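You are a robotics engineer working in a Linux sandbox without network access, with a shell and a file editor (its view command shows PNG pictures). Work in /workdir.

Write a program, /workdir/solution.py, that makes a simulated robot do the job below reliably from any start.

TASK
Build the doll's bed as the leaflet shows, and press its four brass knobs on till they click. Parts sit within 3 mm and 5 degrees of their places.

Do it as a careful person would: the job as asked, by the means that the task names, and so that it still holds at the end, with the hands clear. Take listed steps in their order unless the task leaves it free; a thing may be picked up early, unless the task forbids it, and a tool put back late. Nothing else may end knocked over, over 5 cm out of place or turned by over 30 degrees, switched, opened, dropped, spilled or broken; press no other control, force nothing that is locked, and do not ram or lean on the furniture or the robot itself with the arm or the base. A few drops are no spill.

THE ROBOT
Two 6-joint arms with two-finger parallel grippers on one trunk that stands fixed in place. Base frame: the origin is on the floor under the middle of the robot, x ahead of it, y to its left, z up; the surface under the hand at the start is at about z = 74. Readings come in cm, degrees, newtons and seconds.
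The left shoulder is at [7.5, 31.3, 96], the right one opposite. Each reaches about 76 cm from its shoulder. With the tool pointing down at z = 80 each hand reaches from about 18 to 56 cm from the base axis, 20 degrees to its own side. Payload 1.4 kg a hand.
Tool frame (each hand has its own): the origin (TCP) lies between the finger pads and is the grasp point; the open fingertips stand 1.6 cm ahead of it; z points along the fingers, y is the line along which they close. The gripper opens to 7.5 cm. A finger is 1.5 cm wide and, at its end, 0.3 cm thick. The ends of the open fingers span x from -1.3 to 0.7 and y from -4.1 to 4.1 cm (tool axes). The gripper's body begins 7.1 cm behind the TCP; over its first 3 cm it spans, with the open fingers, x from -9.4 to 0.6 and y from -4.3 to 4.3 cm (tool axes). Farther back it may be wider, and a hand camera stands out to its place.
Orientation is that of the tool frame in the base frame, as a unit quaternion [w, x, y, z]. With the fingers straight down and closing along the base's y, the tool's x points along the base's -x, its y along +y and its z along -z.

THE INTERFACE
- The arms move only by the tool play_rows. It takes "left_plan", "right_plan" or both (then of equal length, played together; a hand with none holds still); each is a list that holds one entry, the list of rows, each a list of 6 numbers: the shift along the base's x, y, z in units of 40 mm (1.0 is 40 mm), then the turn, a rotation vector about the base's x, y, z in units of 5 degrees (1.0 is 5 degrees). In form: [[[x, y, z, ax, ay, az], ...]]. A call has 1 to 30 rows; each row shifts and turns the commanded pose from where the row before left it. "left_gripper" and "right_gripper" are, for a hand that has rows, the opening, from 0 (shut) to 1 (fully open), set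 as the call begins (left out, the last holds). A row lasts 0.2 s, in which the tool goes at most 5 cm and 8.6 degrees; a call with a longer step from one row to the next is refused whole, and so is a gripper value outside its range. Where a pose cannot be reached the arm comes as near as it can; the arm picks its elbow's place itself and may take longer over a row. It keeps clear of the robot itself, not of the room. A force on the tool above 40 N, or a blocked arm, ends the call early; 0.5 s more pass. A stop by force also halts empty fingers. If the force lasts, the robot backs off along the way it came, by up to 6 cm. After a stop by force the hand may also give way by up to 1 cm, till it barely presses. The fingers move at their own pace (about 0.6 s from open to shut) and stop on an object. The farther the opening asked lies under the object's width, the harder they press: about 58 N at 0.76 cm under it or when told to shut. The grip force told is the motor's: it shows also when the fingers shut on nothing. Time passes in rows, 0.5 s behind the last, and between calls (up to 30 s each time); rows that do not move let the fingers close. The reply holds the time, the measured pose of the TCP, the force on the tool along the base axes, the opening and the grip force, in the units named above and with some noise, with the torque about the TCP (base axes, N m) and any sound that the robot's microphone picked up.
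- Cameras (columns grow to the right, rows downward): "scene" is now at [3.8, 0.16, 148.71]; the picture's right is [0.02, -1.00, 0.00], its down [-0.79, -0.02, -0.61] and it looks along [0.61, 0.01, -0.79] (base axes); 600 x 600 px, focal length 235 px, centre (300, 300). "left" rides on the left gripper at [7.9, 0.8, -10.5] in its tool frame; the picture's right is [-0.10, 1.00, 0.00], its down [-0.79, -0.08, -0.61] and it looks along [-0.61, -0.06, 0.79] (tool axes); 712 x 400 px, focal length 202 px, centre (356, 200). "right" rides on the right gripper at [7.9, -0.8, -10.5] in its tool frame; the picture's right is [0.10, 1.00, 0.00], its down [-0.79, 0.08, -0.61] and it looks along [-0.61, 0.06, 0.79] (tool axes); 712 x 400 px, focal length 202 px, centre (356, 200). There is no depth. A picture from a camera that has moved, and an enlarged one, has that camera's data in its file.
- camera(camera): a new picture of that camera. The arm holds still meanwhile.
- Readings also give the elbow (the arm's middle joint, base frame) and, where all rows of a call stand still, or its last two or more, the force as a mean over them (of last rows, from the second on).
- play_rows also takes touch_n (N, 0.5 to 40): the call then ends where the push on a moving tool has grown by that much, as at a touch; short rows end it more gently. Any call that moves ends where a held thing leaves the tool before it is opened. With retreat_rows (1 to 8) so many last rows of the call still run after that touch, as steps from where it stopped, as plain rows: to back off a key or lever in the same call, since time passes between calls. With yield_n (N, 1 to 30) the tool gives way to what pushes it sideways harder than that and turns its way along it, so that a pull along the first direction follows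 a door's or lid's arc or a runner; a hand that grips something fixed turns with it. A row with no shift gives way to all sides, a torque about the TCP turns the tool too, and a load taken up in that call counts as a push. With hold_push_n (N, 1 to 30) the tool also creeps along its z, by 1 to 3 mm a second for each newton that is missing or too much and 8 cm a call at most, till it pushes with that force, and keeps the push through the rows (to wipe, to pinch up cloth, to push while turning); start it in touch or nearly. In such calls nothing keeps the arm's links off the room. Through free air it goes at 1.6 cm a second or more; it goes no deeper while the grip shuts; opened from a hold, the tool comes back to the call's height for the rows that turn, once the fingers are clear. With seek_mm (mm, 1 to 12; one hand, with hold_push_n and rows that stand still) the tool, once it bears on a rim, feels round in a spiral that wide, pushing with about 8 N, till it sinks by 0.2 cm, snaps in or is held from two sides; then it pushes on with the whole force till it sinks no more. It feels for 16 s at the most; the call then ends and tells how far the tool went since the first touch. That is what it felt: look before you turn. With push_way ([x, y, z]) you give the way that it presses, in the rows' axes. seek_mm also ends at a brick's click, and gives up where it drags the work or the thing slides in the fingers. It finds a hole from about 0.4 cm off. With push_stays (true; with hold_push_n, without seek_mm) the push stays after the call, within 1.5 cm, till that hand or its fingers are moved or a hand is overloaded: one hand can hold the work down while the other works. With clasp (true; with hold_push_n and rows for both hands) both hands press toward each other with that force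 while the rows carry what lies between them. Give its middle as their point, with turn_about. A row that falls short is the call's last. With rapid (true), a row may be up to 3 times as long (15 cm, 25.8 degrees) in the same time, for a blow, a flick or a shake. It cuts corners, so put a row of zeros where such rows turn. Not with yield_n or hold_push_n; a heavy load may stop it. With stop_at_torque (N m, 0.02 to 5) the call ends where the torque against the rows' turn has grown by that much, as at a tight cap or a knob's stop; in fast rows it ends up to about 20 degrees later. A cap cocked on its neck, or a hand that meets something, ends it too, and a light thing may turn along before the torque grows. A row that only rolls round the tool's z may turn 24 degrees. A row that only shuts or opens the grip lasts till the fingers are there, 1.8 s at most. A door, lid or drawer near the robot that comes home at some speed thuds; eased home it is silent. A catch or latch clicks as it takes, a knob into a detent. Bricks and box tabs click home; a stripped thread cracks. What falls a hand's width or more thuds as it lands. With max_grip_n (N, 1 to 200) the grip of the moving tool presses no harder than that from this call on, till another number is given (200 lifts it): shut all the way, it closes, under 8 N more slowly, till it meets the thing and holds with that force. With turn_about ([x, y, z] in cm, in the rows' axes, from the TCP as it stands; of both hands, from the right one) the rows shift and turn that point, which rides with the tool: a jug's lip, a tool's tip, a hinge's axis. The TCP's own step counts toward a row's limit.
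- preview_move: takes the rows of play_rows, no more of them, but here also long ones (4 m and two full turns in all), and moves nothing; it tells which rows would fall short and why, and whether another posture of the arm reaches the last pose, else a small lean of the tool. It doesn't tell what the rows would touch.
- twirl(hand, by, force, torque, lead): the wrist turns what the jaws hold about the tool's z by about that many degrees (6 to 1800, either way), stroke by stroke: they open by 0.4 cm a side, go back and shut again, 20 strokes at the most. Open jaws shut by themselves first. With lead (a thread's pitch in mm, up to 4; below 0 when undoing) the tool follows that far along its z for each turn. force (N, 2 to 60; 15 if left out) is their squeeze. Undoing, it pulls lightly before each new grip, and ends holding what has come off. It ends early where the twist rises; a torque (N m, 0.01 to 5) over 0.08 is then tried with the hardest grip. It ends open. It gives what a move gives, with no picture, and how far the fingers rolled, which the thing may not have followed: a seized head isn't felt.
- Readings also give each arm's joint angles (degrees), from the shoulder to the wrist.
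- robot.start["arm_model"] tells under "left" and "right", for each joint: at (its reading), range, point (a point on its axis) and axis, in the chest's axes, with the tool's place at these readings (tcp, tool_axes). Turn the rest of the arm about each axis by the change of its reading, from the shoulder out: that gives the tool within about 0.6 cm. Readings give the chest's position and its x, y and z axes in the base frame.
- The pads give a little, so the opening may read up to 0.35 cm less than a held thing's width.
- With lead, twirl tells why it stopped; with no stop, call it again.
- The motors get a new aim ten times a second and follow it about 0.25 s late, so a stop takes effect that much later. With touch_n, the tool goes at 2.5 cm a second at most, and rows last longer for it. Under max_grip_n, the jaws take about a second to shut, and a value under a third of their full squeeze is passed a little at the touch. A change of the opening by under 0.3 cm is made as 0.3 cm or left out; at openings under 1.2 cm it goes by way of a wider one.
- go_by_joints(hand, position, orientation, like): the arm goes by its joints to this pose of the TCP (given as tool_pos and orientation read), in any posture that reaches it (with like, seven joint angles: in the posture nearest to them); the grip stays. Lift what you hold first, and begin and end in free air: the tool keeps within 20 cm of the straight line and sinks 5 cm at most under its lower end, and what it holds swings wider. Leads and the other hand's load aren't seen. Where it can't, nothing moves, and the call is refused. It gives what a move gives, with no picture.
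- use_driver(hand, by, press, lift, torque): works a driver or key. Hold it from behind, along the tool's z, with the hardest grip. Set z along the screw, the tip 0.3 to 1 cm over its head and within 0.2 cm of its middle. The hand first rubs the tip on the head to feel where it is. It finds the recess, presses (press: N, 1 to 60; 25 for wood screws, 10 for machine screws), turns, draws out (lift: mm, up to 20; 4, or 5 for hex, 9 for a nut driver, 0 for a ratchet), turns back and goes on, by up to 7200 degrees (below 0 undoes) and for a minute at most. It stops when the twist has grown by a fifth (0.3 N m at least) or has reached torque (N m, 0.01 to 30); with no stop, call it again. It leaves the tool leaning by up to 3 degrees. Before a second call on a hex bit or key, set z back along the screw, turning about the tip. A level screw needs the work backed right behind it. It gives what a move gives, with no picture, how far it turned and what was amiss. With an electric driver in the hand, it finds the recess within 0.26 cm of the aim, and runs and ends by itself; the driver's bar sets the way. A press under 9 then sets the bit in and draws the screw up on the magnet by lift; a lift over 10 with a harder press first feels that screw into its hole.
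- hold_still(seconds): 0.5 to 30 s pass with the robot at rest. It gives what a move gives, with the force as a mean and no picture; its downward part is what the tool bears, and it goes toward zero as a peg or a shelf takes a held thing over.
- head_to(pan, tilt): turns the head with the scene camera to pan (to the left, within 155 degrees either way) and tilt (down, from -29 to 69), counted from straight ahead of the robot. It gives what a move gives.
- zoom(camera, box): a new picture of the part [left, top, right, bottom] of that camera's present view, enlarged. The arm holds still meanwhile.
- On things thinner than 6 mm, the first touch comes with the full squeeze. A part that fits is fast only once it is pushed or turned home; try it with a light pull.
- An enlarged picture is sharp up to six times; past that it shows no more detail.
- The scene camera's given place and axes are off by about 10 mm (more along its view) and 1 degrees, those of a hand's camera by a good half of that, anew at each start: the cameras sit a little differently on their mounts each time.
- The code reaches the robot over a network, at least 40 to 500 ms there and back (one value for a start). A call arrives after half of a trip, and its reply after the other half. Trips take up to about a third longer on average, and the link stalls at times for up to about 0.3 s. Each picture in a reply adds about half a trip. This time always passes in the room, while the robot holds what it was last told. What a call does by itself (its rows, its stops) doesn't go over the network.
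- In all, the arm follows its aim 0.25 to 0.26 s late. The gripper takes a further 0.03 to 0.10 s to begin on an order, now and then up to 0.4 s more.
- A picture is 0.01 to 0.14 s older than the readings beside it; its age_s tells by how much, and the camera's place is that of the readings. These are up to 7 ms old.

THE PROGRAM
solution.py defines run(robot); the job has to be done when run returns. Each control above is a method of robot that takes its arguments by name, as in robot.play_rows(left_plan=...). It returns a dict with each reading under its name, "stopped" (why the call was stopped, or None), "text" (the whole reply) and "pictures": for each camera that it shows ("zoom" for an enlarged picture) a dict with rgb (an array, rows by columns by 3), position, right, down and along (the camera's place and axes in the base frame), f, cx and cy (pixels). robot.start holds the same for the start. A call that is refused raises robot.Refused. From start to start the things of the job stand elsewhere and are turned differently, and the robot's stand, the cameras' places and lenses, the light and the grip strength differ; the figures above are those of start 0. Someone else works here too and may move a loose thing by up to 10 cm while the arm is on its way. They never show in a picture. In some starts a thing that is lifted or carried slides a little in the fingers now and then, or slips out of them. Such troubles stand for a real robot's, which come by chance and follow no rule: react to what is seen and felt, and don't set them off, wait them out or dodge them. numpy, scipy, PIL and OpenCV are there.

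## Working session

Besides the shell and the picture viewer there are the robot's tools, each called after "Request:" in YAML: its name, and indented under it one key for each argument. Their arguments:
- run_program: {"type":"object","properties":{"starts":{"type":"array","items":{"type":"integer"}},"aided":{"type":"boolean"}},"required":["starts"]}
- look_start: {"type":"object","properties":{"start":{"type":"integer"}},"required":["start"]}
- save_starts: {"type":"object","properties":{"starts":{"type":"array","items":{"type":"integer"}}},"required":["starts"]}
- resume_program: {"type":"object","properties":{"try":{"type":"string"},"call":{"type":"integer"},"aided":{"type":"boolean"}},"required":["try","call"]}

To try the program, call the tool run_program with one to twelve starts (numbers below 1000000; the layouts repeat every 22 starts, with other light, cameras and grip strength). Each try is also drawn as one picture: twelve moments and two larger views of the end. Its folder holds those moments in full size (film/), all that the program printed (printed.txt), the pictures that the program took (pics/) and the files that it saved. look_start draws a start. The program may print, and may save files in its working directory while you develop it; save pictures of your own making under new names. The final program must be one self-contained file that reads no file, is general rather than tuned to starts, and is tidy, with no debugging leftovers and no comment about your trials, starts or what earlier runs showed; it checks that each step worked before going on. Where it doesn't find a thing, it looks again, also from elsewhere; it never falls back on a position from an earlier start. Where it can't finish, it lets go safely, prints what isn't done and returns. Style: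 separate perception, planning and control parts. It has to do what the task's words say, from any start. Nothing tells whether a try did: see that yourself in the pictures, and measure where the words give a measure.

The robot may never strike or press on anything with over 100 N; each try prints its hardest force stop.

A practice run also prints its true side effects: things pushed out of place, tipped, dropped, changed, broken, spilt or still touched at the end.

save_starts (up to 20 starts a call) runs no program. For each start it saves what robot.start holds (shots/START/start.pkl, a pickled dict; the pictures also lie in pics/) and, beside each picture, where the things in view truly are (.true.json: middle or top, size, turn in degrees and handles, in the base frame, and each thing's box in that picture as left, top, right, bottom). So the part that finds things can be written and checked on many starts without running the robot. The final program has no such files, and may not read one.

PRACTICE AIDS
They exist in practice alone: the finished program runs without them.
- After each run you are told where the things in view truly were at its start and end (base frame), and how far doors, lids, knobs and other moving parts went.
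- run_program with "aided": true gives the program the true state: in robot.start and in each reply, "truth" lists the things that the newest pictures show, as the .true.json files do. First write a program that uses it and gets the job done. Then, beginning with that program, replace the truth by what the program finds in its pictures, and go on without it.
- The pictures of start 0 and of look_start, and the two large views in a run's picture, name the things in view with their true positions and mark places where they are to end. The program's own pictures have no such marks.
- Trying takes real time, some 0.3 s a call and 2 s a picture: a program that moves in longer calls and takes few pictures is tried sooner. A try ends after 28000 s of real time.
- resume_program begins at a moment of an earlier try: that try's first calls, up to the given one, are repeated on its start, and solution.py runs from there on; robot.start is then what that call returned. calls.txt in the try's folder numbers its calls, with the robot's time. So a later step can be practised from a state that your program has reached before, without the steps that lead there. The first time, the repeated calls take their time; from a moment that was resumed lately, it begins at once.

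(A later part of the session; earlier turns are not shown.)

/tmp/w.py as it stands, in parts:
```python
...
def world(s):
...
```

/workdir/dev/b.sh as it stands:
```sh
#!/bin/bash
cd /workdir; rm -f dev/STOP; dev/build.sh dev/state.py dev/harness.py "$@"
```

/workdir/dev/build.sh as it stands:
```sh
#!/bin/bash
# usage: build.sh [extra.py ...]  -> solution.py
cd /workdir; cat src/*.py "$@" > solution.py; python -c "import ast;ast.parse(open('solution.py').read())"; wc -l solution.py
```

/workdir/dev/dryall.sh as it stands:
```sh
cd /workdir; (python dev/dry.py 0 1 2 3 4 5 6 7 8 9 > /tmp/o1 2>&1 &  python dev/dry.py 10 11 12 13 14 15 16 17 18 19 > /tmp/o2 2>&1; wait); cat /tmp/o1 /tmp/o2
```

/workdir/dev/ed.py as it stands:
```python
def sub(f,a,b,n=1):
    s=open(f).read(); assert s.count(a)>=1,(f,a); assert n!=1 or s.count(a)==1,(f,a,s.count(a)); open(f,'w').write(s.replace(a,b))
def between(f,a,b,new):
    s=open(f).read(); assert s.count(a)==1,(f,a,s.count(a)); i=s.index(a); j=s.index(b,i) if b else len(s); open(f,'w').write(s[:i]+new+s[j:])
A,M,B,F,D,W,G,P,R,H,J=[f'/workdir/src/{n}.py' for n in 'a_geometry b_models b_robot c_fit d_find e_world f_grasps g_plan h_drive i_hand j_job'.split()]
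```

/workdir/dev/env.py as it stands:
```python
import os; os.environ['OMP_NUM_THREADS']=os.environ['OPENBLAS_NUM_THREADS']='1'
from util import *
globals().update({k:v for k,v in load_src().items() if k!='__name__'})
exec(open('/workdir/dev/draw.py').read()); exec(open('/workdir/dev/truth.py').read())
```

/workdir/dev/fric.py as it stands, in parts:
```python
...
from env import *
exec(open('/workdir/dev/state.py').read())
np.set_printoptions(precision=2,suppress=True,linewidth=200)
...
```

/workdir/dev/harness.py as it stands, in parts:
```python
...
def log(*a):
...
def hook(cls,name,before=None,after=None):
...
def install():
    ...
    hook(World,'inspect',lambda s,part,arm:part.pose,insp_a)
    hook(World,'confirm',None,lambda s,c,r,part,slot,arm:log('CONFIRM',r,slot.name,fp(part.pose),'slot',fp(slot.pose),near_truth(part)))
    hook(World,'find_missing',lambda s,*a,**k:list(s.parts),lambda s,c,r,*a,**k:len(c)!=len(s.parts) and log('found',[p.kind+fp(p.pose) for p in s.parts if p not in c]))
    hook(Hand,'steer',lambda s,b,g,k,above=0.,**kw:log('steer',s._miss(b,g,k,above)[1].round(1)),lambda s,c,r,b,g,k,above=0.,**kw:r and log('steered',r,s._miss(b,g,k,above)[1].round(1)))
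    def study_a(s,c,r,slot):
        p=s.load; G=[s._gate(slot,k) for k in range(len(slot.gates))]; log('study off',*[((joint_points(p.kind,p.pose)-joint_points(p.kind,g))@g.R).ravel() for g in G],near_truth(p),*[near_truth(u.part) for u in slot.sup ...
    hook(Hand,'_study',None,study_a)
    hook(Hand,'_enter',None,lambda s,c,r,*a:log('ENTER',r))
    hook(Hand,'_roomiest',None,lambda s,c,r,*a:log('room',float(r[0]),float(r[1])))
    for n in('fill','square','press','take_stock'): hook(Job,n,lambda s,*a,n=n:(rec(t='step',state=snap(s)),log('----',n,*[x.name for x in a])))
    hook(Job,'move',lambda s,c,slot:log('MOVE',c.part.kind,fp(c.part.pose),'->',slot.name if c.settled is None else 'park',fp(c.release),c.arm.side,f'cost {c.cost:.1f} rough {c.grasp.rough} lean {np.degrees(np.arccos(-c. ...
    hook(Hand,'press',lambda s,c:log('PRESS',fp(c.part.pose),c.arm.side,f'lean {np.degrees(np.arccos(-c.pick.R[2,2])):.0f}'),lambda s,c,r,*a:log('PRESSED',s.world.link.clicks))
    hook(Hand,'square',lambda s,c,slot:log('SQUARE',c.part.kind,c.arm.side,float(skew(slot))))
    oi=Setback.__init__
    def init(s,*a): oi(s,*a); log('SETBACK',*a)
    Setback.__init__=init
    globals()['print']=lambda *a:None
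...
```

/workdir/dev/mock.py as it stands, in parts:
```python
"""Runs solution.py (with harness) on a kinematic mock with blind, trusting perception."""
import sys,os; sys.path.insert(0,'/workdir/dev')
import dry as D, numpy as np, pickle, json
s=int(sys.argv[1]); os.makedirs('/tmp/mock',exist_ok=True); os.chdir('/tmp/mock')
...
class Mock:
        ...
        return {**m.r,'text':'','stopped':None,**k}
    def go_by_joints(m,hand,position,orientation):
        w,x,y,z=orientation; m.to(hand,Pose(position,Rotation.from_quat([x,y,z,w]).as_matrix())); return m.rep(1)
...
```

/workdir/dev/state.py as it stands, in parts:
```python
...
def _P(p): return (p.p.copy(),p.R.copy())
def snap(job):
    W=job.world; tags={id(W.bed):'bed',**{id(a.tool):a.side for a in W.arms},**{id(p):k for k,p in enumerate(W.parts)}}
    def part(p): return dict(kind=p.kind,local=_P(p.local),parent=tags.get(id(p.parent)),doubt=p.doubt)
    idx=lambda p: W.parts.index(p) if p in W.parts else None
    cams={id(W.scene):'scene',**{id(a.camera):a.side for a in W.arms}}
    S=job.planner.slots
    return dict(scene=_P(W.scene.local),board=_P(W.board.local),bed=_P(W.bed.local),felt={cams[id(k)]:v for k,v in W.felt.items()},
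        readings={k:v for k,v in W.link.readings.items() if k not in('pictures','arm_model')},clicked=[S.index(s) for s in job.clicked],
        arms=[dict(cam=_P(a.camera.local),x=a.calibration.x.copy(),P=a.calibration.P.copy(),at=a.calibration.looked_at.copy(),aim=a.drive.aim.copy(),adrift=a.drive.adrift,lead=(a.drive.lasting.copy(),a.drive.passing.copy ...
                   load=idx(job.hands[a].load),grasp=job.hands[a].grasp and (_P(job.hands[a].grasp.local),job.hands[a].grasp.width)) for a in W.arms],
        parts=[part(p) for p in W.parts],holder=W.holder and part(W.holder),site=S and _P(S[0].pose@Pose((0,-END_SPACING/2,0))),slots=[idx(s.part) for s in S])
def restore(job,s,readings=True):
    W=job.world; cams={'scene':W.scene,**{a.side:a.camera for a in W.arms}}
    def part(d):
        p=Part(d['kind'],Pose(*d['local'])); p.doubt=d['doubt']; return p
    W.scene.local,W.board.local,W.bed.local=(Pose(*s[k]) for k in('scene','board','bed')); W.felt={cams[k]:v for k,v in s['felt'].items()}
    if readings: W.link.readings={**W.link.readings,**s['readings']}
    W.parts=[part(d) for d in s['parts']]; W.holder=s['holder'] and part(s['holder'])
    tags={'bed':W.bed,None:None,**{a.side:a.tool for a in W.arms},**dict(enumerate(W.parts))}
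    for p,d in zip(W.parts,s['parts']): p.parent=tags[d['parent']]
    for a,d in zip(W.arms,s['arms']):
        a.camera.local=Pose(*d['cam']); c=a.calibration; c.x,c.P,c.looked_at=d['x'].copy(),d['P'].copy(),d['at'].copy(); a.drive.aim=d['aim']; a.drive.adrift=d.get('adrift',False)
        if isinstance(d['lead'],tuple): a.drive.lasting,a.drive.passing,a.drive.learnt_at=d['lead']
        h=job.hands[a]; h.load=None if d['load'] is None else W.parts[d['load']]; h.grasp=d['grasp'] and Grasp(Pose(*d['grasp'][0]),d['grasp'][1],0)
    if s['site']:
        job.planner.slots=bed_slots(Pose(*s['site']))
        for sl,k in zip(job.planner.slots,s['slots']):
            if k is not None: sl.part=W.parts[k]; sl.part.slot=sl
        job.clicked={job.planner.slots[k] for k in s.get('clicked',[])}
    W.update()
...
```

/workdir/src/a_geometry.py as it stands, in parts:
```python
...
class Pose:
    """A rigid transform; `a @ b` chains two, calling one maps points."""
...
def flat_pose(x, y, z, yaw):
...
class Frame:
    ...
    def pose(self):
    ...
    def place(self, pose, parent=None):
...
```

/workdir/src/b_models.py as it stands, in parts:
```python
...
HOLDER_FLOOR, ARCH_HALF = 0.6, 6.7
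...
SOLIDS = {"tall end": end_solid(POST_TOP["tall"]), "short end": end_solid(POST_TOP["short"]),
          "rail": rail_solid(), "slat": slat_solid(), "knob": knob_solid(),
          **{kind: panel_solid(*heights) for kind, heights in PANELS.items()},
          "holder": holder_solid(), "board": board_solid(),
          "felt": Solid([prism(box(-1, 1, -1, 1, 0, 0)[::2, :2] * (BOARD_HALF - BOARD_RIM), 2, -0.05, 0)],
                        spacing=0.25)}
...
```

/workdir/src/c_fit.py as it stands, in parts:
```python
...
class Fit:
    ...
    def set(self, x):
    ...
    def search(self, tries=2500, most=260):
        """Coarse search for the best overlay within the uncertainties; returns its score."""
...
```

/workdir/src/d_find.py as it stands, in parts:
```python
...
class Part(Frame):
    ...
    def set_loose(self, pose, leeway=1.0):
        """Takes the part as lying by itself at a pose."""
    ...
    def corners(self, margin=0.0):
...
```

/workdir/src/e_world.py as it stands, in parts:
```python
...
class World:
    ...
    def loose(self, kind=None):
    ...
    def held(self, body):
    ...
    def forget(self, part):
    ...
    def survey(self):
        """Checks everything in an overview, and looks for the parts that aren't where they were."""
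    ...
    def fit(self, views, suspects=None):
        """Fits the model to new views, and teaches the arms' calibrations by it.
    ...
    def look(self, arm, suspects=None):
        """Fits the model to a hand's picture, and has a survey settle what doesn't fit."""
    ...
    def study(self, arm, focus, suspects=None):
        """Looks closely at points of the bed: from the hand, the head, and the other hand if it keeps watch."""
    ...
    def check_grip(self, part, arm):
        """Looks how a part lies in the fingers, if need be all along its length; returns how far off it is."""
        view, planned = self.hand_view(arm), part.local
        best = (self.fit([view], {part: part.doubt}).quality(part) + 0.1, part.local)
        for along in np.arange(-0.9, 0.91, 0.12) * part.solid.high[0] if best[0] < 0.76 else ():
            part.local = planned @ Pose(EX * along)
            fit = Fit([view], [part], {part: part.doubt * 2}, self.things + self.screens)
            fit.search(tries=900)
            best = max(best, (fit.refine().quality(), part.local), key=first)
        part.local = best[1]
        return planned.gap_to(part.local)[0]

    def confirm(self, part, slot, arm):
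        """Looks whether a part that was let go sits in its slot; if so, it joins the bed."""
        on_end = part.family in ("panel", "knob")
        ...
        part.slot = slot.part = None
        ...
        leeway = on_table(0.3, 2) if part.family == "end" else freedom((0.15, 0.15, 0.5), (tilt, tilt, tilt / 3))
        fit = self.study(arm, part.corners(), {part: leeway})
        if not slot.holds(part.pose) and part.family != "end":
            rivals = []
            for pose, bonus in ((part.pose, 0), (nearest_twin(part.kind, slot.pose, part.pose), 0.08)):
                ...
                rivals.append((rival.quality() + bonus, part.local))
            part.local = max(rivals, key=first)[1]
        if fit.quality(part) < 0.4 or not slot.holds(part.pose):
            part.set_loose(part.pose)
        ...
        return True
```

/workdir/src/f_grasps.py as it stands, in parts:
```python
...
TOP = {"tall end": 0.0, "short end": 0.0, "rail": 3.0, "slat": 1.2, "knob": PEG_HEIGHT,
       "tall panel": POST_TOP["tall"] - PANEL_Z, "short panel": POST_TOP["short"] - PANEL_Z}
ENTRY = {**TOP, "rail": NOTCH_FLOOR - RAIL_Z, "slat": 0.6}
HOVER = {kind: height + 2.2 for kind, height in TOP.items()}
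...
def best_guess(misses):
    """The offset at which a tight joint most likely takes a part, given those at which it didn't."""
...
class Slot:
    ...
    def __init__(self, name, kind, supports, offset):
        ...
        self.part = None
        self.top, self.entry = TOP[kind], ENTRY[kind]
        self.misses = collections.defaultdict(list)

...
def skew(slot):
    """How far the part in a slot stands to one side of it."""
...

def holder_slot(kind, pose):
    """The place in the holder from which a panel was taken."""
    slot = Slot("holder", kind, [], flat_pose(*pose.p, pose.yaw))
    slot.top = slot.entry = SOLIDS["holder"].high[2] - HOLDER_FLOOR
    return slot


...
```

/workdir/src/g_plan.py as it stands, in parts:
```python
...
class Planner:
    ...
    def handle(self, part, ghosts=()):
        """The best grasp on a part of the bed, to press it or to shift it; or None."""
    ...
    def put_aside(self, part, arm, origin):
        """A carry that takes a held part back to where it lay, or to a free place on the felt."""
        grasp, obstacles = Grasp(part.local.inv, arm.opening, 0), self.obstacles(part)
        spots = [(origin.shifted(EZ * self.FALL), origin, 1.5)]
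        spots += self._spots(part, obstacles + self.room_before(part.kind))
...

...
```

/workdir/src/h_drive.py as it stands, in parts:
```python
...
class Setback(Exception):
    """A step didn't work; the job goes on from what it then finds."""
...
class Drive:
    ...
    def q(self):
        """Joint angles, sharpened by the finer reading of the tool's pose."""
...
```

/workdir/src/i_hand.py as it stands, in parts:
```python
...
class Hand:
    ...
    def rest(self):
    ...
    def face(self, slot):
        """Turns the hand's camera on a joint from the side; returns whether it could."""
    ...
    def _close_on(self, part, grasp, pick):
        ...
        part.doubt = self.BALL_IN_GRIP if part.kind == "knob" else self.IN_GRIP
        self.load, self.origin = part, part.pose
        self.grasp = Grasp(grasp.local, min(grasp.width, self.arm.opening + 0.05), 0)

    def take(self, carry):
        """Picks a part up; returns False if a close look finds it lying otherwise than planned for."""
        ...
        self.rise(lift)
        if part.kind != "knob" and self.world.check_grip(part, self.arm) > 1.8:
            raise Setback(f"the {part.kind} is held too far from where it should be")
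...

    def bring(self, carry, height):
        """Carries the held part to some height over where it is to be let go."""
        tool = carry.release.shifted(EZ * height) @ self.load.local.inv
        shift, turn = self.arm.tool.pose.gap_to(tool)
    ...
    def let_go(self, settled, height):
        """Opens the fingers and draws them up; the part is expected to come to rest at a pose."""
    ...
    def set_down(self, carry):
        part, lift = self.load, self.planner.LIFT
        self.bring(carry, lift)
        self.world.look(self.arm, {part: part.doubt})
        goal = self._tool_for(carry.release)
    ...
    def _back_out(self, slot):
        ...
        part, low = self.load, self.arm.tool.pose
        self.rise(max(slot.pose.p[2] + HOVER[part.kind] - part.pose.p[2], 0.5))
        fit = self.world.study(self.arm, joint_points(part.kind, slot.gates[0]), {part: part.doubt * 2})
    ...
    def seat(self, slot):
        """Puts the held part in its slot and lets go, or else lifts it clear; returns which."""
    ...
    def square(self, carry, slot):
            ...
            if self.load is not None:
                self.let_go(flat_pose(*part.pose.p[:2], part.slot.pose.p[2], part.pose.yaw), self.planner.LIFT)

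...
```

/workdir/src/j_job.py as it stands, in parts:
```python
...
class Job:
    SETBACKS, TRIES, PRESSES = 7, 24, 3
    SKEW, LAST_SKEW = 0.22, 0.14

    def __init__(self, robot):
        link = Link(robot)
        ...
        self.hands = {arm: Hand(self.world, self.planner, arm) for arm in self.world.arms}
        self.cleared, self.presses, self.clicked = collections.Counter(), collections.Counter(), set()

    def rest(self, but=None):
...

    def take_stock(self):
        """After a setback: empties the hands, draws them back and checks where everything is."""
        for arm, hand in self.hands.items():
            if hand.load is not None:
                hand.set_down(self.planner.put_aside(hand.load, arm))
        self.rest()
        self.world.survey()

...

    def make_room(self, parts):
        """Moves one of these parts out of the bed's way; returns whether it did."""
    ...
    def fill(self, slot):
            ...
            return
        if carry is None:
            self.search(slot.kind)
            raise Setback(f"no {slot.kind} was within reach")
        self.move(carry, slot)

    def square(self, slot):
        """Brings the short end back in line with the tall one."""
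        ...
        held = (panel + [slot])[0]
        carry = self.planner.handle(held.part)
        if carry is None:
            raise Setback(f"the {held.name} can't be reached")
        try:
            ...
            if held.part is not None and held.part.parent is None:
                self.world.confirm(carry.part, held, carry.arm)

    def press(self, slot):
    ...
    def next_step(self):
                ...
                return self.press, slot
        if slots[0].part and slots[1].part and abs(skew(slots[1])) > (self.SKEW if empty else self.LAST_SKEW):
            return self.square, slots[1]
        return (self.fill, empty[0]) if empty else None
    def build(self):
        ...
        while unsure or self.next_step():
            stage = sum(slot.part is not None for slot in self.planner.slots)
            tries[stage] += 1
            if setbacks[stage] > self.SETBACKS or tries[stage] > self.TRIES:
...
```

```bash
cd /workdir; python - <<'E'
import sys; sys.path.insert(0,'/workdir/dev')
from ed import *
sub(G,"self.top, self.entry = TOP[kind], ENTRY[kind]","self.top, self.entry, self.hover = TOP[kind], ENTRY[kind], HOVER[kind]")
sub(G,'''    slot.top = slot.entry = SOLIDS["holder"].high[2] - HOLDER_FLOOR
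''','''    slot.top = slot.entry = SOLIDS["holder"].high[2] - HOLDER_FLOOR
    slot.hover = slot.top + 2.2
''')
sub(H,"slot.pose.p[2] + HOVER[part.kind] - part.pose.p[2]","slot.pose.p[2] + slot.hover - part.pose.p[2]")
sub(H,"self.load, self.origin = part, part.pose\n","self.load, self.origin = part, part.pose if grasp.rough else pick @ grasp.local.inv\n")
sub(H,'''    def bring(self, carry, height):
        """Carries the held part to some height over where it is to be let go."""
        tool = carry.release.shifted''','''    def bring(self, pose, height):
        """Carries the held part to some height over a pose."""
        tool = pose.shifted''')
sub(H,"        self.bring(carry, lift)\n","        self.bring(carry.release, lift)\n")
sub(P,"origin, 1.5)]","origin, 1.5 + 50 * (origin.p[2] > self.world.BOARD_LEVEL + 2.5))]")
between(J,"    def take_stock(self):","    def make_room",'''    def put_away(self, hand):
        """Puts what a hand holds on the felt, or a panel back in its holder."""
        part = hand.load
        if part is not None and part.family == "panel":
            slot = holder_slot(part.kind, hand.origin)
            hand.bring(slot.pose, slot.hover)
            if not hand.seat(slot):
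                raise Setback(f"the {part.kind} doesn't go back in its holder")
        elif part is not None:
            hand.set_down(self.planner.put_aside(part, hand.arm, hand.origin))

    def take_stock(self):
        """After a setback: empties the hands, draws them back and checks where everything is."""
        for arm, hand in self.hands.items():
            if hand.load is not None:
                self.put_away(self.hand(arm))
        self.rest()
        self.world.survey()

    def check(self, part, slot, arm):
        """Looks whether a part that was let go sits in its slot; if it seems not to, again from the side."""
        expected = part.pose
        if not self.world.confirm(part, slot, arm):
            seen = part.pose
            self.hands[arm].face(slot)
            part.place(expected)
            if not self.world.confirm(part, slot, arm):
                part.place(seen)
                raise Setback(f"the {slot.name} isn't in its place")

    def move(self, carry, slot):
        """Takes a part to a free place, or to its slot while the other hand's camera watches."""
        hand = self.hand(carry.arm)
        if not hand.take(carry):
            return
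        if carry.settled is not None:
            hand.set_down(carry)
            return
        for attempt in range(3):
            hand.bring(carry.release, slot.hover)
            for arm, other in self.hands.items():
                if other is not hand and attempt == 0 and slot.kind != "tall end" and other.face(slot):
                    self.world.look(arm)
            if hand.seat(slot):
                self.check(carry.part, slot, carry.arm)
                return
        raise Setback(f"the {slot.name} doesn't go in")

''')
sub(J,'''        if carry is None:
            self.search(slot.kind)
''','''        if carry is None:
            for part in loose(slot.kind):
                if part.corners()[:, 2].min() < self.world.BOARD_LEVEL + 1:
                    self.world.forget(part)
            self.search(slot.kind)
''')
sub(J,'''        carry = self.planner.handle(held.part)
        if carry is None:''','''        carry = self.planner.handle(held.part)
        self.squarings[self.stage] += 1
        if carry is None:''')
sub(J,"                self.world.confirm(carry.part, held, carry.arm)\n","                self.check(carry.part, held, carry.arm)\n")
sub(J,'''        if slots[0].part and slots[1].part and abs(skew(slots[1])) > (self.SKEW if empty else self.LAST_SKEW):
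''','''        closer = self.CLOSER_SKEW.get(empty[0].kind if empty else None, self.SKEW)
        if slots[0].part and slots[1].part and abs(skew(slots[1])) > (
                closer if self.squarings[self.stage] < 2 else self.SKEW):
''')
sub(J,"    SKEW, LAST_SKEW = 0.22, 0.14\n",'    SKEW = 0.22\n    CLOSER_SKEW = {"short panel": 0.1, None: 0.15}  # while the short end can still be lifted, and at the end\n')
sub(J,'''        self.cleared, self.presses, self.clicked = collections.Counter(), collections.Counter(), set()
''','''        self.cleared, self.presses, self.squarings = (collections.Counter() for _ in range(3))
        self.clicked = set()

    @property
    def stage(self):
        return sum(slot.part is not None for slot in self.planner.slots)
''')
sub(J,"            stage = sum(slot.part is not None for slot in self.planner.slots)\n","            stage = self.stage\n")
sub(J,'''                if hand.load is not None:
                    hand.set_down(self.planner.put_aside(hand.load, hand.arm))
                hand.rest()
''','''                self.put_away(hand)
                hand.rest()
''')
S='/workdir/dev/state.py'
sub(S,"grasp=job.hands[a].grasp and","origin=job.hands[a].origin and _P(job.hands[a].origin),grasp=job.hands[a].grasp and")
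sub(S,"h=job.hands[a]; h.load","h=job.hands[a]; h.origin=d.get('origin') and Pose(*d['origin']); h.load")
S='/workdir/dev/harness.py'
sub(S,"    hook(Hand,'_roomiest'","    hook(Slot,'note_miss',None,lambda s,c,r,k,p:log('MISS',k,np.array(s.misses[k]),float(best_guess(s.misses[k]))))\n    hook(World,'check_grip',None,lambda s,c,r,p,a:log('GRIP',p.kind,float(r)))\n    hook(Hand,'_drag',lambda s,d:s.arm.tool.pose,lambda s,c,r,d:log('DRAG',d,s.arm.tool.pose.p-c.p))\n    hook(Drive,'anchor',lambda s,q:s.q,lambda s,c,r,q:log('anchor',s.side[0],s.q-c))\n    hook(Hand,'_roomiest'")
sub('/workdir/dev/mock.py',"def go_by_joints(m,hand,position,orientation):","def go_by_joints(m,hand,position,orientation,like):")
E
cat > /tmp/a.py <<'E'
import sys; sys.path.insert(0,'/workdir/dev')
from env import *
m=[]
for k in range(10): g=best_guess(m); m.append(g)
print(m)
print(best_guess([.03]),best_guess([-.05]),best_guess([.1]),best_guess([.02,-.08]))
E
python /tmp/a.py; dev/b.sh; time python dev/mock.py 3 | tail -3
```

```text
[np.float64(0.0), np.float64(-0.12), np.float64(0.12), np.float64(0.0), np.float64(-0.18), np.float64(0.18), np.float64(-0.03), np.float64(0.15), np.float64(-0.19), np.float64(0.05)]
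-0.09 0.07 -0.04 0.14
3044 solution.py
undone [] calls 844 pics 460 real 18 cpu 19
real	0m19.352s
user	0m18.424s
sys	0m0.822s
```

```bash
cd /workdir; grep -n "left the fingers" -B7 runs/01[34]_*/log.txt | cut -c1-230 | sed 's/runs\///'
```

```text
013_start8/log.txt-102-  76  152.1   steer [ 0.5 -0.5 -1.   0.  -0.2 -0.   0.5 -0.5 -1.1]
013_start8/log.txt-103-  77  153.3    mv r 1 d [ 0.   -0.22  0.    0.42  0.    0.  ] e [-0.05  0.21 -0.08  0.31  0.01 -0.  ]
013_start8/log.txt-104-  77  153.3   steered 1 [-0.5  0.6 -0.6 -0.2  0.2 -0.  -0.5  0.6 -0.6]
013_start8/log.txt-105-  78  154.4    grip 0.00 -> 2.17
013_start8/log.txt-106-  79  156.6     !! play_rows stopped in row 5 (right hand): the held thing left the tool; the commanded pose is now the measured one stopped in row 5 (right hand): the held thing left the tool; the comm
013_start8/log.txt-107-  79  156.6   mv r 5 d [  0.     1.1  -13.23  12.15  -0.02   0.07] e [-0.11 -0.77  1.5  -1.   -0.03 -0.12]
013_start8/log.txt-108-  79  156.6   FORGET tall end (57.69,-7.80,79.87 y-0.1 t0.2)
013_start8/log.txt:109:  79  156.6   SETBACK the tall end left the fingers
--
014_start10/log.txt-138- 108  204.3   steer [ 0.2 -0.4  0.4  0.  -0.1  0.   0.2 -0.4  0.3]
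014_start10/log.txt-139- 109  206.2   mv r 3 d [ 0.02  2.06  0.39 -2.3   0.07 -0.06] e [ 0.04  0.1  -0.21  0.19 -0.12 -0.04]
014_start10/log.txt-140- 109  206.2   steer [-0.1 -0.4  0.1  0.  -0.1  0.  -0.1 -0.4  0.1]
014_start10/log.txt-141- 110  207.5    grip 0.00 -> 2.02
014_start10/log.txt-142- 111  210.0     !! play_rows stopped in row 7 (right hand): the held thing left the tool; the commanded pose is now the measured one stopped in row 7 (right hand): the held thing left the tool; the com
014_start10/log.txt-143- 111  210.0   mv r 5 d [ 0.02 -6.53 -2.13  8.74 -0.06  0.01] e [-0.04 -0.04  0.06 -0.03  0.06 -0.07]
014_start10/log.txt-144- 111  210.0   FORGET knob (30.48,-6.55,79.95 y46.2 t86.1)
014_start10/log.txt:145: 111  210.0   SETBACK the knob left the fingers
```

```bash
cd /workdir; grep -v " mv \|steer" runs/013_start8/log.txt | sed -n '1,200p' | grep "MOVE\|SETBACK\|found\|inspect\|!!\|END\|grip" | cut -c1-200 | head -30; ls runs/013_start8
```

```text
   8    7.8 found ['tall end(57.61,-7.55,74.90 y-0.4 t0.0)', 'short end(50.37,-36.75,74.90 y105.4 t0.0)', 'tall panel(49.71,-57.03,75.50 y-0.4 t0.0)', 'short panel(49.73,-52.02,75.50 y-0.4 t0.0)', 'sl
  17   30.9  MOVE slat (38.78,-4.59,74.88 y18.2 t7.3) -> park (35.61,-49.77,74.90 y-102.3 t0.0) right cost 4.3 rough False lean 17
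  20   38.7   inspect True slat (38.77,-4.43,74.84 y18.3 t0.9) moved 0.17,6 T[37.2, -3.5, 75.6] y-161.0 t0 d[-1.56  0.92  0.01]
  24   45.2    grip 0.00 -> 1.93
  30   58.8    grip 4.78 -> 4.83
  31   60.8  MOVE knob (31.01,-22.33,75.10 y99.6 t88.3) -> park (40.36,-62.76,76.00 y149.4 t90.0) right cost 5.5 rough False lean 13
  34   67.8   inspect True knob (31.00,-22.30,75.10 y99.2 t89.6) moved 0.03,1 T[29.3, -21.5, 75.1] y100.0 t90 d[-1.4   0.85  0.  ]
  38   74.0    grip 0.00 -> 2.03
  44   89.2    grip 4.88 -> 4.93
  45   91.1  MOVE knob (37.01,-28.46,76.00 y-64.7 t96.0) -> park (41.90,-40.34,76.00 y-70.4 t90.0) right cost 5.5 rough False lean 21
  49  101.0   inspect True knob (36.88,-28.51,76.00 y-66.8 t93.4) moved 0.14,3 T[35.7, -27.5, 76.0] y-65.0 t90 d[-1.45  0.89 -0.02]
  55  109.5    grip 0.00 -> 2.06
  60  118.7    grip 4.91 -> 4.93
  61  120.7  MOVE knob (40.18,-35.50,76.00 y-43.1 t89.7) -> park (38.31,10.21,76.00 y-47.6 t90.0) right cost 6.0 rough False lean 15
  64  125.8   inspect True knob (40.12,-35.43,76.00 y-44.4 t89.0) moved 0.09,2 T[39.0, -34.3, 76.0] y-42.0 t90 d[-1.33  0.92  0.01]
  66  129.6    grip 0.00 -> 2.03
  72  143.3    grip 4.88 -> 4.83
  73  145.3  MOVE tall end (57.78,-7.60,74.90 y0.4 t0.0) -> tall end (42.94,-4.94,74.90 y-0.4 t0.0) right cost 1.9 rough False lean 15
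  75  149.6   inspect True tall end (57.67,-7.63,74.90 y-0.1 t0.0) moved 0.11,0 T[56.0, -6.5, 83.5] y-90.0 t0 d[-1.67  1.13 -0.03]
  78  154.4    grip 0.00 -> 2.17
  79  156.6     !! play_rows stopped in row 5 (right hand): the held thing left the tool; the commanded pose is now the measured one stopped in row 5 (right hand): the held thing left the tool; the co
  79  156.6   SETBACK the tall end left the fingers
  85  162.0   found ['tall end(56.83,-7.79,74.90 y-0.9 t0.0)']
  85  162.0  MOVE tall end (56.83,-7.79,74.90 y-0.9 t0.0) -> tall end (42.94,-4.94,74.90 y-0.4 t0.0) right cost 1.7 rough False lean 15
  87  168.8   inspect True tall end (56.82,-7.84,74.90 y-0.7 t0.0) moved 0.04,0 T[55.2, -6.7, 83.5] y-91.0 t0 d[-1.62  1.14 -0.03]
  90  173.3    grip 0.00 -> 2.17
 104  183.0    grip 5.00 -> 4.97
 108  185.0  MOVE short end (50.45,-36.89,74.90 y105.5 t0.0) -> short end (42.71,-32.00,74.90 y-0.3 t0.0) right cost 1.3 rough False lean 15
 110  189.4   inspect True short end (50.40,-36.75,74.90 y105.4 t0.0) moved 0.15,0 T[49.0, -35.7, 81.5] y-164.0 t0 d[-1.4   1.05 -0.03]
 114  195.7    grip 0.00 -> 2.17
calls.txt
film
film.png
log.txt
pics
printed.txt
rec.pkl
solution.py
start.pkl
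```

```bash
cd /workdir; grep -h "MOVE .*end" runs/014_*/log.txt | cut -c1-170; python - <<'E'
import glob,re
for f in sorted(glob.glob('/workdir/runs/01[34]_*/log.txt')):
    L=open(f).read().split('\n'); out=[]; n=0
    for l in L:
        if ' MOVE ' in l: n+=1
        m=re.search(r'FIT#.*\| (slat|rail|knob|short end|tall end|tall panel|short panel) ([\d.]+),([\d.]+) q([\d.]+)',l)
        if m and float(m[2])>.45: out.append(f'{n}:{m[1][:7]} {m[2]},{m[3]}')
    print(f.split('/')[3],out[:8])
E
```

```text
  17   35.0  MOVE short end (44.30,-9.78,74.90 y22.0 t0.0) -> park (44.57,-24.63,74.90 y7.6 t0.0) right cost 4.1 rough False lean 0
  60  127.1  MOVE tall end (56.87,4.43,74.90 y-0.1 t0.0) -> tall end (41.93,2.07,74.90 y0.1 t0.0) left cost 2.1 rough False lean 30
 154  296.0  MOVE short end (44.65,-24.83,74.90 y7.6 t0.0) -> short end (41.92,-24.82,74.90 y0.1 t0.0) right cost 1.0 rough False lean 0
  79  163.8  MOVE tall end (56.87,23.47,74.90 y-1.1 t0.0) -> tall end (41.98,13.84,74.90 y-0.5 t0.0) left cost 1.3 rough False lean 15
 103  192.6  MOVE short end (60.42,-5.55,74.90 y9.7 t0.0) -> short end (41.86,-13.20,74.90 y-0.5 t0.0) right cost 2.7 rough False lean 30
1178 1345.5  MOVE knob (34.13,-29.69,76.00 y-152.6 t77.7) -> far knob of the tall end (50.94,13.89,93.16 y29.1 t0.0) right cost 3.7 rough False lean 18
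1264 1451.5  MOVE knob (32.26,-21.39,76.00 y10.9 t88.8) -> far knob of the short end (50.52,-13.14,89.16 y29.5 t0.0) right cost 0.8 rough False lean 29
1291 1502.6  MOVE knob (37.20,40.10,76.00 y11.4 t90.0) -> far knob of the short end (50.57,-13.12,89.16 y-30.6 t0.0) left cost 1.3 rough False lean 30
1392 1630.7  MOVE knob (34.62,26.83,76.00 y-48.3 t90.0) -> near knob of the tall end (33.83,14.15,93.16 y-150.6 t0.0) left cost 0.8 rough False lean 30
1471 1748.0  MOVE knob (33.20,-30.96,76.00 y-28.9 t90.0) -> near knob of the short end (33.39,-12.89,89.16 y134.2 t0.0) right cost 1.0 rough False lean 45
  69  163.5  MOVE tall end (57.22,5.26,74.90 y-0.4 t0.0) -> tall end (42.57,-0.02,74.90 y0.3 t0.0) left cost 2.1 rough False lean 30
  96  195.2  MOVE short end (52.62,-18.64,74.90 y168.4 t0.0) -> short end (42.82,-27.00,74.90 y0.2 t0.0) right cost 1.3 rough False lean 0
 777 1085.8  MOVE knob (39.16,-49.92,76.00 y-38.5 t92.6) -> far knob of the tall end (51.51,0.21,93.16 y-29.4 t0.0) right cost 2.6 rough False lean 33
 788 1109.9  MOVE knob (34.46,30.41,76.00 y147.6 t94.9) -> far knob of the tall end (51.49,0.11,93.16 y-29.2 t0.0) left cost 2.9 rough False lean 35
 796 1123.4  MOVE knob (34.70,31.12,76.00 y148.1 t92.5) -> far knob of the tall end (51.47,0.11,93.16 y-29.2 t0.0) left cost 2.4 rough False lean 33
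 863 1205.4  MOVE knob (39.88,-50.17,76.00 y37.8 t92.8) -> far knob of the short end (51.91,-27.16,89.16 y29.8 t0.0) right cost 1.7 rough False lean 18
 871 1220.5  MOVE knob (39.95,-50.21,76.00 y38.0 t90.1) -> far knob of the short end (51.86,-26.96,89.16 y30.5 t0.0) right cost 1.0 rough False lean 15
 879 1234.2  MOVE knob (39.94,-50.21,76.00 y38.1 t90.3) -> far knob of the short end (51.86,-26.97,89.16 y30.5 t0.0) right cost 1.1 rough False lean 15
 887 1248.1  MOVE knob (39.95,-50.20,76.00 y38.0 t90.5) -> far knob of the short end (51.86,-26.97,89.16 y30.5 t0.0) right cost 1.1 rough False lean 15
  64  128.4  MOVE tall end (61.62,18.66,74.90 y-0.9 t0.0) -> tall end (46.88,13.68,74.90 y-0.5 t0.0) left cost 1.7 rough False lean 15
  96  161.8  MOVE short end (58.98,-12.78,74.90 y43.1 t0.0) -> short end (46.84,-13.39,74.90 y-0.7 t0.0) right cost 1.7 rough False lean 15
  55  110.4  MOVE tall end (56.33,14.34,74.90 y-0.3 t0.0) -> tall end (41.52,10.50,74.90 y0.6 t0.0) left cost 1.8 rough False lean 30
  85  143.4  MOVE short end (53.86,-15.05,74.90 y103.5 t0.0) -> short end (41.81,-16.49,74.90 y-178.9 t0.0) right cost 1.8 rough False lean 15
  65  149.5  MOVE tall end (60.46,8.59,74.90 y-0.8 t0.0) -> tall end (45.65,4.97,74.90 y-0.3 t0.0) left cost 2.1 rough False lean 30
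  92  188.8  MOVE short end (59.48,-22.19,74.90 y95.0 t0.0) -> short end (45.42,-22.14,74.90 y-0.1 t0.0) right cost 2.1 rough False lean 30
  67  135.8  MOVE tall end (60.22,17.65,74.90 y-0.6 t0.0) -> tall end (45.62,11.15,74.90 y-0.3 t0.0) left cost 1.8 rough False lean 30
  94  165.3  MOVE short end (55.44,-10.02,74.90 y89.0 t0.0) -> short end (45.36,-15.90,74.90 y-0.1 t0.0) right cost 2.9 rough False lean 45
  53  125.6  MOVE tall end (62.27,18.43,74.90 y-0.7 t0.0) -> tall end (47.47,15.09,74.90 y-0.6 t0.0) left cost 1.9 rough False lean 30
  91  171.7  MOVE short end (51.43,-16.29,74.90 y164.6 t0.0) -> short end (47.19,-11.89,74.90 y-0.7 t0.0) right cost 1.4 rough False lean 0
 794 1046.1  MOVE knob (38.53,-35.69,76.00 y-28.9 t90.0) -> far knob of the tall end (56.11,15.15,93.16 y29.5 t0.0) right cost 3.0 rough False lean 30
 889 1180.2  MOVE knob (38.53,-35.69,76.00 y-28.9 t90.0) -> far knob of the short end (55.83,-11.86,89.16 y29.1 t0.0) right cost 1.1 rough False lean 30
  41   87.7  MOVE tall end (56.66,3.55,74.90 y0.1 t0.0) -> tall end (42.01,1.31,74.90 y0.3 t0.0) left cost 2.1 rough False lean 30
  69  120.8  MOVE short end (40.52,-21.88,74.90 y105.4 t0.0) -> short end (42.16,-25.69,74.90 y0.4 t0.0) right cost 1.1 rough False lean 0
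  77  173.9  MOVE tall end (56.45,29.37,74.90 y0.8 t0.0) -> tall end (41.78,19.73,74.90 y0.4 t0.0) left cost 1.2 rough False lean 15
 141  238.9  MOVE short end (49.52,0.67,74.90 y100.3 t0.0) -> short end (42.30,-7.33,74.90 y-179.8 t0.0) right cost 2.0 rough False lean 15
  71  135.0  MOVE tall end (56.40,13.86,74.90 y-0.5 t0.0) -> tall end (42.20,7.13,74.90 y0.2 t0.0) left cost 1.5 rough False lean 15
  97  165.6  MOVE short end (50.19,-21.24,74.90 y-0.3 t0.0) -> short end (42.33,-19.83,74.90 y0.2 t0.0) right cost 1.1 rough False lean 0
1226 1357.6  MOVE knob (34.41,-35.19,76.00 y-24.2 t72.0) -> far knob of the tall end (50.53,7.41,93.16 y32.3 t0.0) right cost 1.5 rough False lean 27
1235 1377.7  MOVE knob (34.20,-36.12,76.00 y-31.4 t87.3) -> far knob of the tall end (50.56,7.34,93.16 y32.4 t0.0) right cost 3.1 rough False lean 27
1293 1451.3  MOVE knob (38.33,-40.65,76.00 y35.7 t90.4) -> far knob of the short end (51.55,-19.51,89.16 y32.6 t0.0) right cost 1.0 rough False lean 16
1367 1549.1  MOVE knob (35.77,-37.30,76.00 y59.4 t90.0) -> near knob of the tall end (33.57,6.81,93.16 y47.3 t0.0) right cost 0.9 rough False lean 15
  75  152.9  MOVE tall end (57.67,-7.61,74.90 y-0.4 t0.0) -> tall end (42.95,-4.95,74.90 y-0.4 t0.0) right cost 1.9 rough False lean 15
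 101  177.7  MOVE short end (50.45,-36.87,74.90 y105.4 t0.0) -> short end (42.97,-31.90,74.90 y-0.3 t0.0) right cost 1.3 rough False lean 15
 828  949.0  MOVE knob (34.59,-61.47,76.00 y-28.5 t92.8) -> far knob of the tall end (51.71,-4.74,93.16 y-30.3 t0.0) right cost 3.0 rough False lean 33
 898 1032.9  MOVE knob (39.31,-46.47,76.00 y162.5 t89.0) -> far knob of the short end (51.49,-31.93,89.16 y29.7 t0.0) right cost 1.1 rough False lean 15
 956 1102.2  MOVE knob (37.41,11.74,76.00 y-52.9 t89.6) -> near knob of the tall end (34.62,-4.75,93.16 y164.8 t0.0) right cost 1.4 rough False lean 30
1040 1218.3  MOVE knob (37.31,-42.90,76.00 y-17.9 t90.0) -> near knob of the short end (34.34,-31.71,89.16 y44.9 t0.0) right cost 0.5 rough False lean 30
013_start0 ['5:short e 1.34,4.6', '5:short e 0.60,1.3']
013_start1 ['14:slat 0.53,2.0', '15:slat 0.86,0.6']
013_start2 ['4:knob 0.48,11.2']
013_start3 []
013_start4 ['6:rail 0.64,3.7', '6:rail 0.59,4.5']
013_start7 []
013_start8 ['9:rail 0.48,3.8']
013_start9 ['2:knob 0.53,7.8']
014_start10 ['12:rail 0.46,4.0']
014_start11 []
014_start13 ['10:slat 0.47,0.6', '14:slat 0.50,1.1', '17:slat 0.70,1.6']
014_start19 ['7:rail 0.78,2.7', '8:rail 0.65,3.2']
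014_start22 ['10:slat 0.47,0.9', '12:slat 0.67,2.1', '12:slat 0.46,1.5', '12:slat 0.54,4.1', '12:slat 0.57,0.1', '12:slat 0.60,3.5', '12:slat 0.76,3.6', '12:slat 0.61,3.4']
014_start24 ['4:knob 0.54,3.4', '14:slat 0.56,6.6']
014_start25 ['13:slat 0.50,0.6']
014_start31 ['4:tall en 0.71,1.5', '7:rail 0.51,2.1', '14:tall pa 0.64,3.4', '20:short p 0.50,5.2', '20:short p 0.96,4.8', '20:short p 0.76,3.8', '21:short p 0.77,2.8']
014_start4 ['1:slat 0.50,1.3', '5:rail 0.68,2.0', '5:rail 1.08,1.4', '5:rail 0.62,0.7', '5:rail 0.65,0.1', '7:rail 0.68,2.8']
014_start5 ['5:tall en 0.48,0.3']
014_start7 ['2:knob 0.86,26.0', '14:slat 0.98,0.9']
014_start8 ['15:tall pa 0.82,3.6', '15:tall pa 1.03,3.4', '15:tall pa 0.73,1.8', '16:tall pa 0.72,0.6']
```

```bash
cd /workdir; python - <<'E'
import sys; sys.path.insert(0,'/workdir/dev')
from ed import *
sub(W,'''        fit = self.study(arm, part.corners(), {part: leeway})
        if not slot.holds''','''        fit = self.study(arm, part.corners(), {part: leeway})
        quality = fit.quality(part)
        if not slot.holds''')
sub(W,"            part.local = max(rivals, key=first)[1]\n        if fit.quality(part) < 0.4 or","            quality, part.local = max(rivals, key=first)\n        if quality < 0.45 or")
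sub(H,'''            self.world.forget(part)
            raise Setback(f"the {part.kind} left the fingers")''','''            part.set_loose(part.pose if part.slot is None else seated(part))
            raise Setback(f"the {part.kind} left the fingers")''')
sub(H,'''            part.set_loose(part.pose if part.slot is None else seated(part))
''','''            if part.slot is None:
                self.world.forget(part)
            else:
                part.set_loose(level_with_slot(part))
''')
sub(H,"self.let_go(flat_pose(*part.pose.p[:2], part.slot.pose.p[2], part.pose.yaw), self.planner.LIFT)","self.let_go(level_with_slot(part), self.planner.LIFT)")
sub(G,"def holder_slot(",'''def level_with_slot(part):
    """Where a part of the bed that was shifted comes down again."""
    return flat_pose(*part.pose.p[:2], part.slot.pose.p[2], part.pose.yaw)


def holder_slot(''')
E
dev/b.sh; time bash dev/dryall.sh 2>&1 | cut -c1-220
```

```text
3053 solution.py
0 n15 y-5 3s ckR5 ckR5 ckR5 eL1 eR2 _L4 rR1 rL2 sL1 sL3 sL2 sL1 _L5 sL1 pR1 pR0 kR3/1 kR1/0 _R4 kR1/0 _R4 kR1/0 = 22 11s
1 n15 y-6 4s ckR4 ckR5 eL2 eR1 _L5 rR2 rL3 sL1 _L6 sR3 sL1 sL2 sL9~ pR2 pR1 _R6 kR3/5 kR2/1 kR2/0 kR1/0 = 20 12s
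2 n15 y-7 4s ckR4 ckR3 ckR5 ckR5 eL2 eR2 _L5 rR2 rL3 sL1 _L5 sR2 sL1 sL2 sL3 pR2 pR0 kR3/5 kR1/1 kR1/0 kR1/0 = 21 11s
3 n15 y0 4s csL4 csL6 ckR4 ckR5 eL2 eR3 _L5 rR2 rL2 sL1 sL2 sL1 sL1 sL6~ pR2 pR1 _R5 kR3/2 kR1/2 _R4 kR1/0 kR1/0 = 22 12s
4 n15 y-12 4s csR4 ckR6 eL2 eR1 rR2 rL3 sR1 _L3 sR1 sL1 sL3 sL2 pR1 pR0 _R5 kR3/3 kR1/0 _R5 kR1/0 _R6 kR1/0 = 21 13s
5 n15 y6 3s csL5 ckR5 ckR5 eL1 eL2 rL2 rL1 sL1 sL1 sL1 sL1 sL2 pL4 pR1 kR3/0 kR1/1 kR2/0 _L5 kL1/0 = 19 10s
6 n15 y2 4s csL10~ ckR7 ckR4 eL1 eR2 rL2 rL6~ sL1 sL1 sL1 sL1 sL1 pR2 pR0 kR3/1 _R4 kR1/1 _R5 kR2/0 _R7 kR1/0 = 21 12s
7 n15 y-6 4s csR4 ckR9 ckL6 eL1 eR1 rR1 rL2 sL1 sR1 sL1 sL1 sL6~ pR1 pR0 kL2/2 _R4 kR1/0 _R4 kR1/0 _R5 kR1/0 = 21 13s
8 n14 y-18 3s csR3 ckR5 ckR6 ckR6 eR2 eR1 rR1 rR1 sL1 sR1 sL2 sR3 sL6~ pR1 pR1 kR3/3 kR1/0 kR1!L/0 = 18 11s
9 n15 y0 3s csL5 ckR8~ ckR4 eL2 eR1 _L5 rR2 rL2 sL1 sL2 sL1 sL1 sL2 pR2 pR1 _R6 kR3/2 _R4 kR1/2 _R4 kR1/0 _R5 kR1/0 = 23 12s
10 n15 y-12 3s ceR4 ckR5 ckR7 eL2 eR1 rR2 rL3 sL1 _L3 sR1 sL1 _L4 sR2 sL5~ pR1 pR0 kR3/3 kR1/0 _R5 kR1/0 _R6 kR1/0 = 22 13s
11 n15 y0 3s ckL6 ckL5 ckR5 ckR4 eL1 eR3 rL3 rL1 sL1 sL1 sL1 sL1 sL6~ pR2 pR0 kL3/1 kR1/0 kL1/0 kR1/0 = 19 9s
12 n15 y-8 4s csL5 ckR9~ ckR6 ckR5 eL2 eR1 _L5 rR1 rL4 sL1 _L5 sR2 sL1 sL2 sL9~ pR2 pR0 kR4/5 _R5 kR1/1 kR1/0 _R3 kR1/0 = 23 14s
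13 n15 y-12 3s csR3 ckR5 ckR8 ckL6 eL2 eR1 rR2 rL3 sL1 sR0 sL1 sL3 sL5~ pR1 pR0 kL3/3 kR2/0 _R4 kR1/0 _R5 kR1/0 = 21 14s
14 n15 y2 3s csL4 ckR5 ckR5 eL2 eR2 _L5 rR2 rL2 sL1 sL1 sL1 sL1 sL2 pR3 pR1 kR4/2 kR1/2 _R4 kR1/0 _R4 kR0/0 = 21 10s
15 n15 y-15 4s csL8~ csL8 ckR7~ ckR5 ckR5 eL2 eR1 rR1 rR2 sL1 _L3 sR1 sL1 _L4 sR2 sL6~ pR1 pR0 _R6 kL2/3 kR1/0 _R5 kR1/0 kR1/0 = 24 15s
16 n14 y-16 2s ckR4 ckR4 ckR5 eR2 eR1 rR1 rR1 sL1 sR2 sL1 _L4 sR1 sL6~ pR1 pR1 kR3/3 kR1/0 kR3!L/0 = 18 9s
17 n15 y-2 4s ckR4 ckR3 eL2 eR2 _L5 rR2 rL2 sL1 sL2 sL1 sL1 sL2 pR2 pR0 kR3/3 kR1/1 kR2/0 _R3 kR1/0 = 19 10s
18 n15 y2 4s csL6 ckR3 ckR5 eL2 eR2 _L5 rR2 rL2 sL1 sL1 sL1 sL1 sL6~ pR3 pR1 _R11!R2 kL2/2 kR1/2 kR3/0 kR1/0 = 20 13s
19 n15 y0 3s ckR4 ckR4 ckR5 eL2 eR2 _L5 rR2 _L5 rL1 sL1 sL2 sL1 sL2 sL6~ pR2 pR1 kR3/2 _R4 kR1/2 kR2/0 _R5 kR1/0 = 22 11s
real	1m59.662s
user	3m54.701s
sys	0m0.789s
```

```bash
cd /workdir; python - <<'E'
import sys; sys.path.insert(0,'/workdir/dev')
from ed import *
sub(H,'if part.kind != "knob" and self.world.check_grip','if part.kind in ("slat", "rail") and self.world.check_grip')
sub(W,'"""Looks how a part lies in the fingers, if need be all along its length; returns how far off it is."""','"""Looks how a bar lies in the fingers, if need be all along its length; returns how far off it is."""')
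E
echo '{"limit":75}' > dev/cfg.json; dev/b.sh; cp -r src bak/src_1900
```

```text
3053 solution.py
```

Request:
run_program:
  starts: [6]
  aided: true

```text
start 6: the program ran to its end; ended at 79 s after 37 calls; force stops 1, the hardest at 40 N; side effects: bed knob on the floor; picture: runs/016_start6/film.png
truly, at the start (base frame, cm): short bed end middle [52.6, 1.7, 81.5], turned 136.0 degrees; side rail middle [60.3, 49.5, 76.4], turned 89.0 degrees; side rail middle [47.5, 30.2, 76.4], turned 0.0 degrees; bed slat middle [48.6, 47.9, 75.6], turned 119.0 degrees; bed slat middle [39.7, 41.0, 75.6], turned -90.0 degrees; bed slat middle [46.0, 25.0, 75.6], turned -172.0 degrees; bed slat middle [29.7, 14.7, 74.7], turned 92.0 degrees; bed slat middle [55.3, 41.0, 75.6], turned -90.0 degrees; tall heart panel middle [48.5, -31.0, 81.0], turned -90.0 degrees; short heart panel middle [48.5, -26.0, 78.5], turned -90.0 degrees; bed knob middle [31.3, -20.8, 76.0], turned -22.0 degrees; bed knob middle [48.2, -10.2, 76.0], turned -86.0 degrees; bed knob middle [34.5, -13.7, 76.0], turned 74.0 degrees; bed knob middle [29.5, -32.4, 75.1], turned 127.0 degrees; panel holder middle [48.5, -28.5, 76.3], turned -90.0 degrees; tall bed end middle [56.0, 18.5, 83.5], turned -90.0 degrees
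truly, at the end (base frame, cm): short bed end middle [51.8, 2.1, 81.5], turned 137.0 degrees; side rail middle [58.7, 50.0, 76.4], turned 90.0 degrees; side rail middle [46.2, 30.5, 76.4], turned 1.0 degrees; bed slat middle [47.0, 48.2, 75.6], turned 120.0 degrees; bed slat middle [38.2, 41.1, 75.6], turned -89.0 degrees; bed slat middle [44.8, 25.2, 75.6], turned -171.0 degrees; bed slat middle [34.8, 41.3, 75.6], turned -93.0 degrees; bed slat middle [53.8, 41.4, 75.6], turned -89.0 degrees; tall heart panel middle [48.3, -30.7, 81.0], turned -89.0 degrees; short heart panel middle [48.2, -25.7, 78.5], turned -89.0 degrees; bed knob middle [48.0, -10.0, 76.0], turned -17.0 degrees; bed knob middle [34.3, -13.6, 76.0], turned 4.0 degrees; bed knob middle [29.5, -32.4, 75.1], turned 127.0 degrees
stopped calls 37 pics 14 real 135 cpu 11
```

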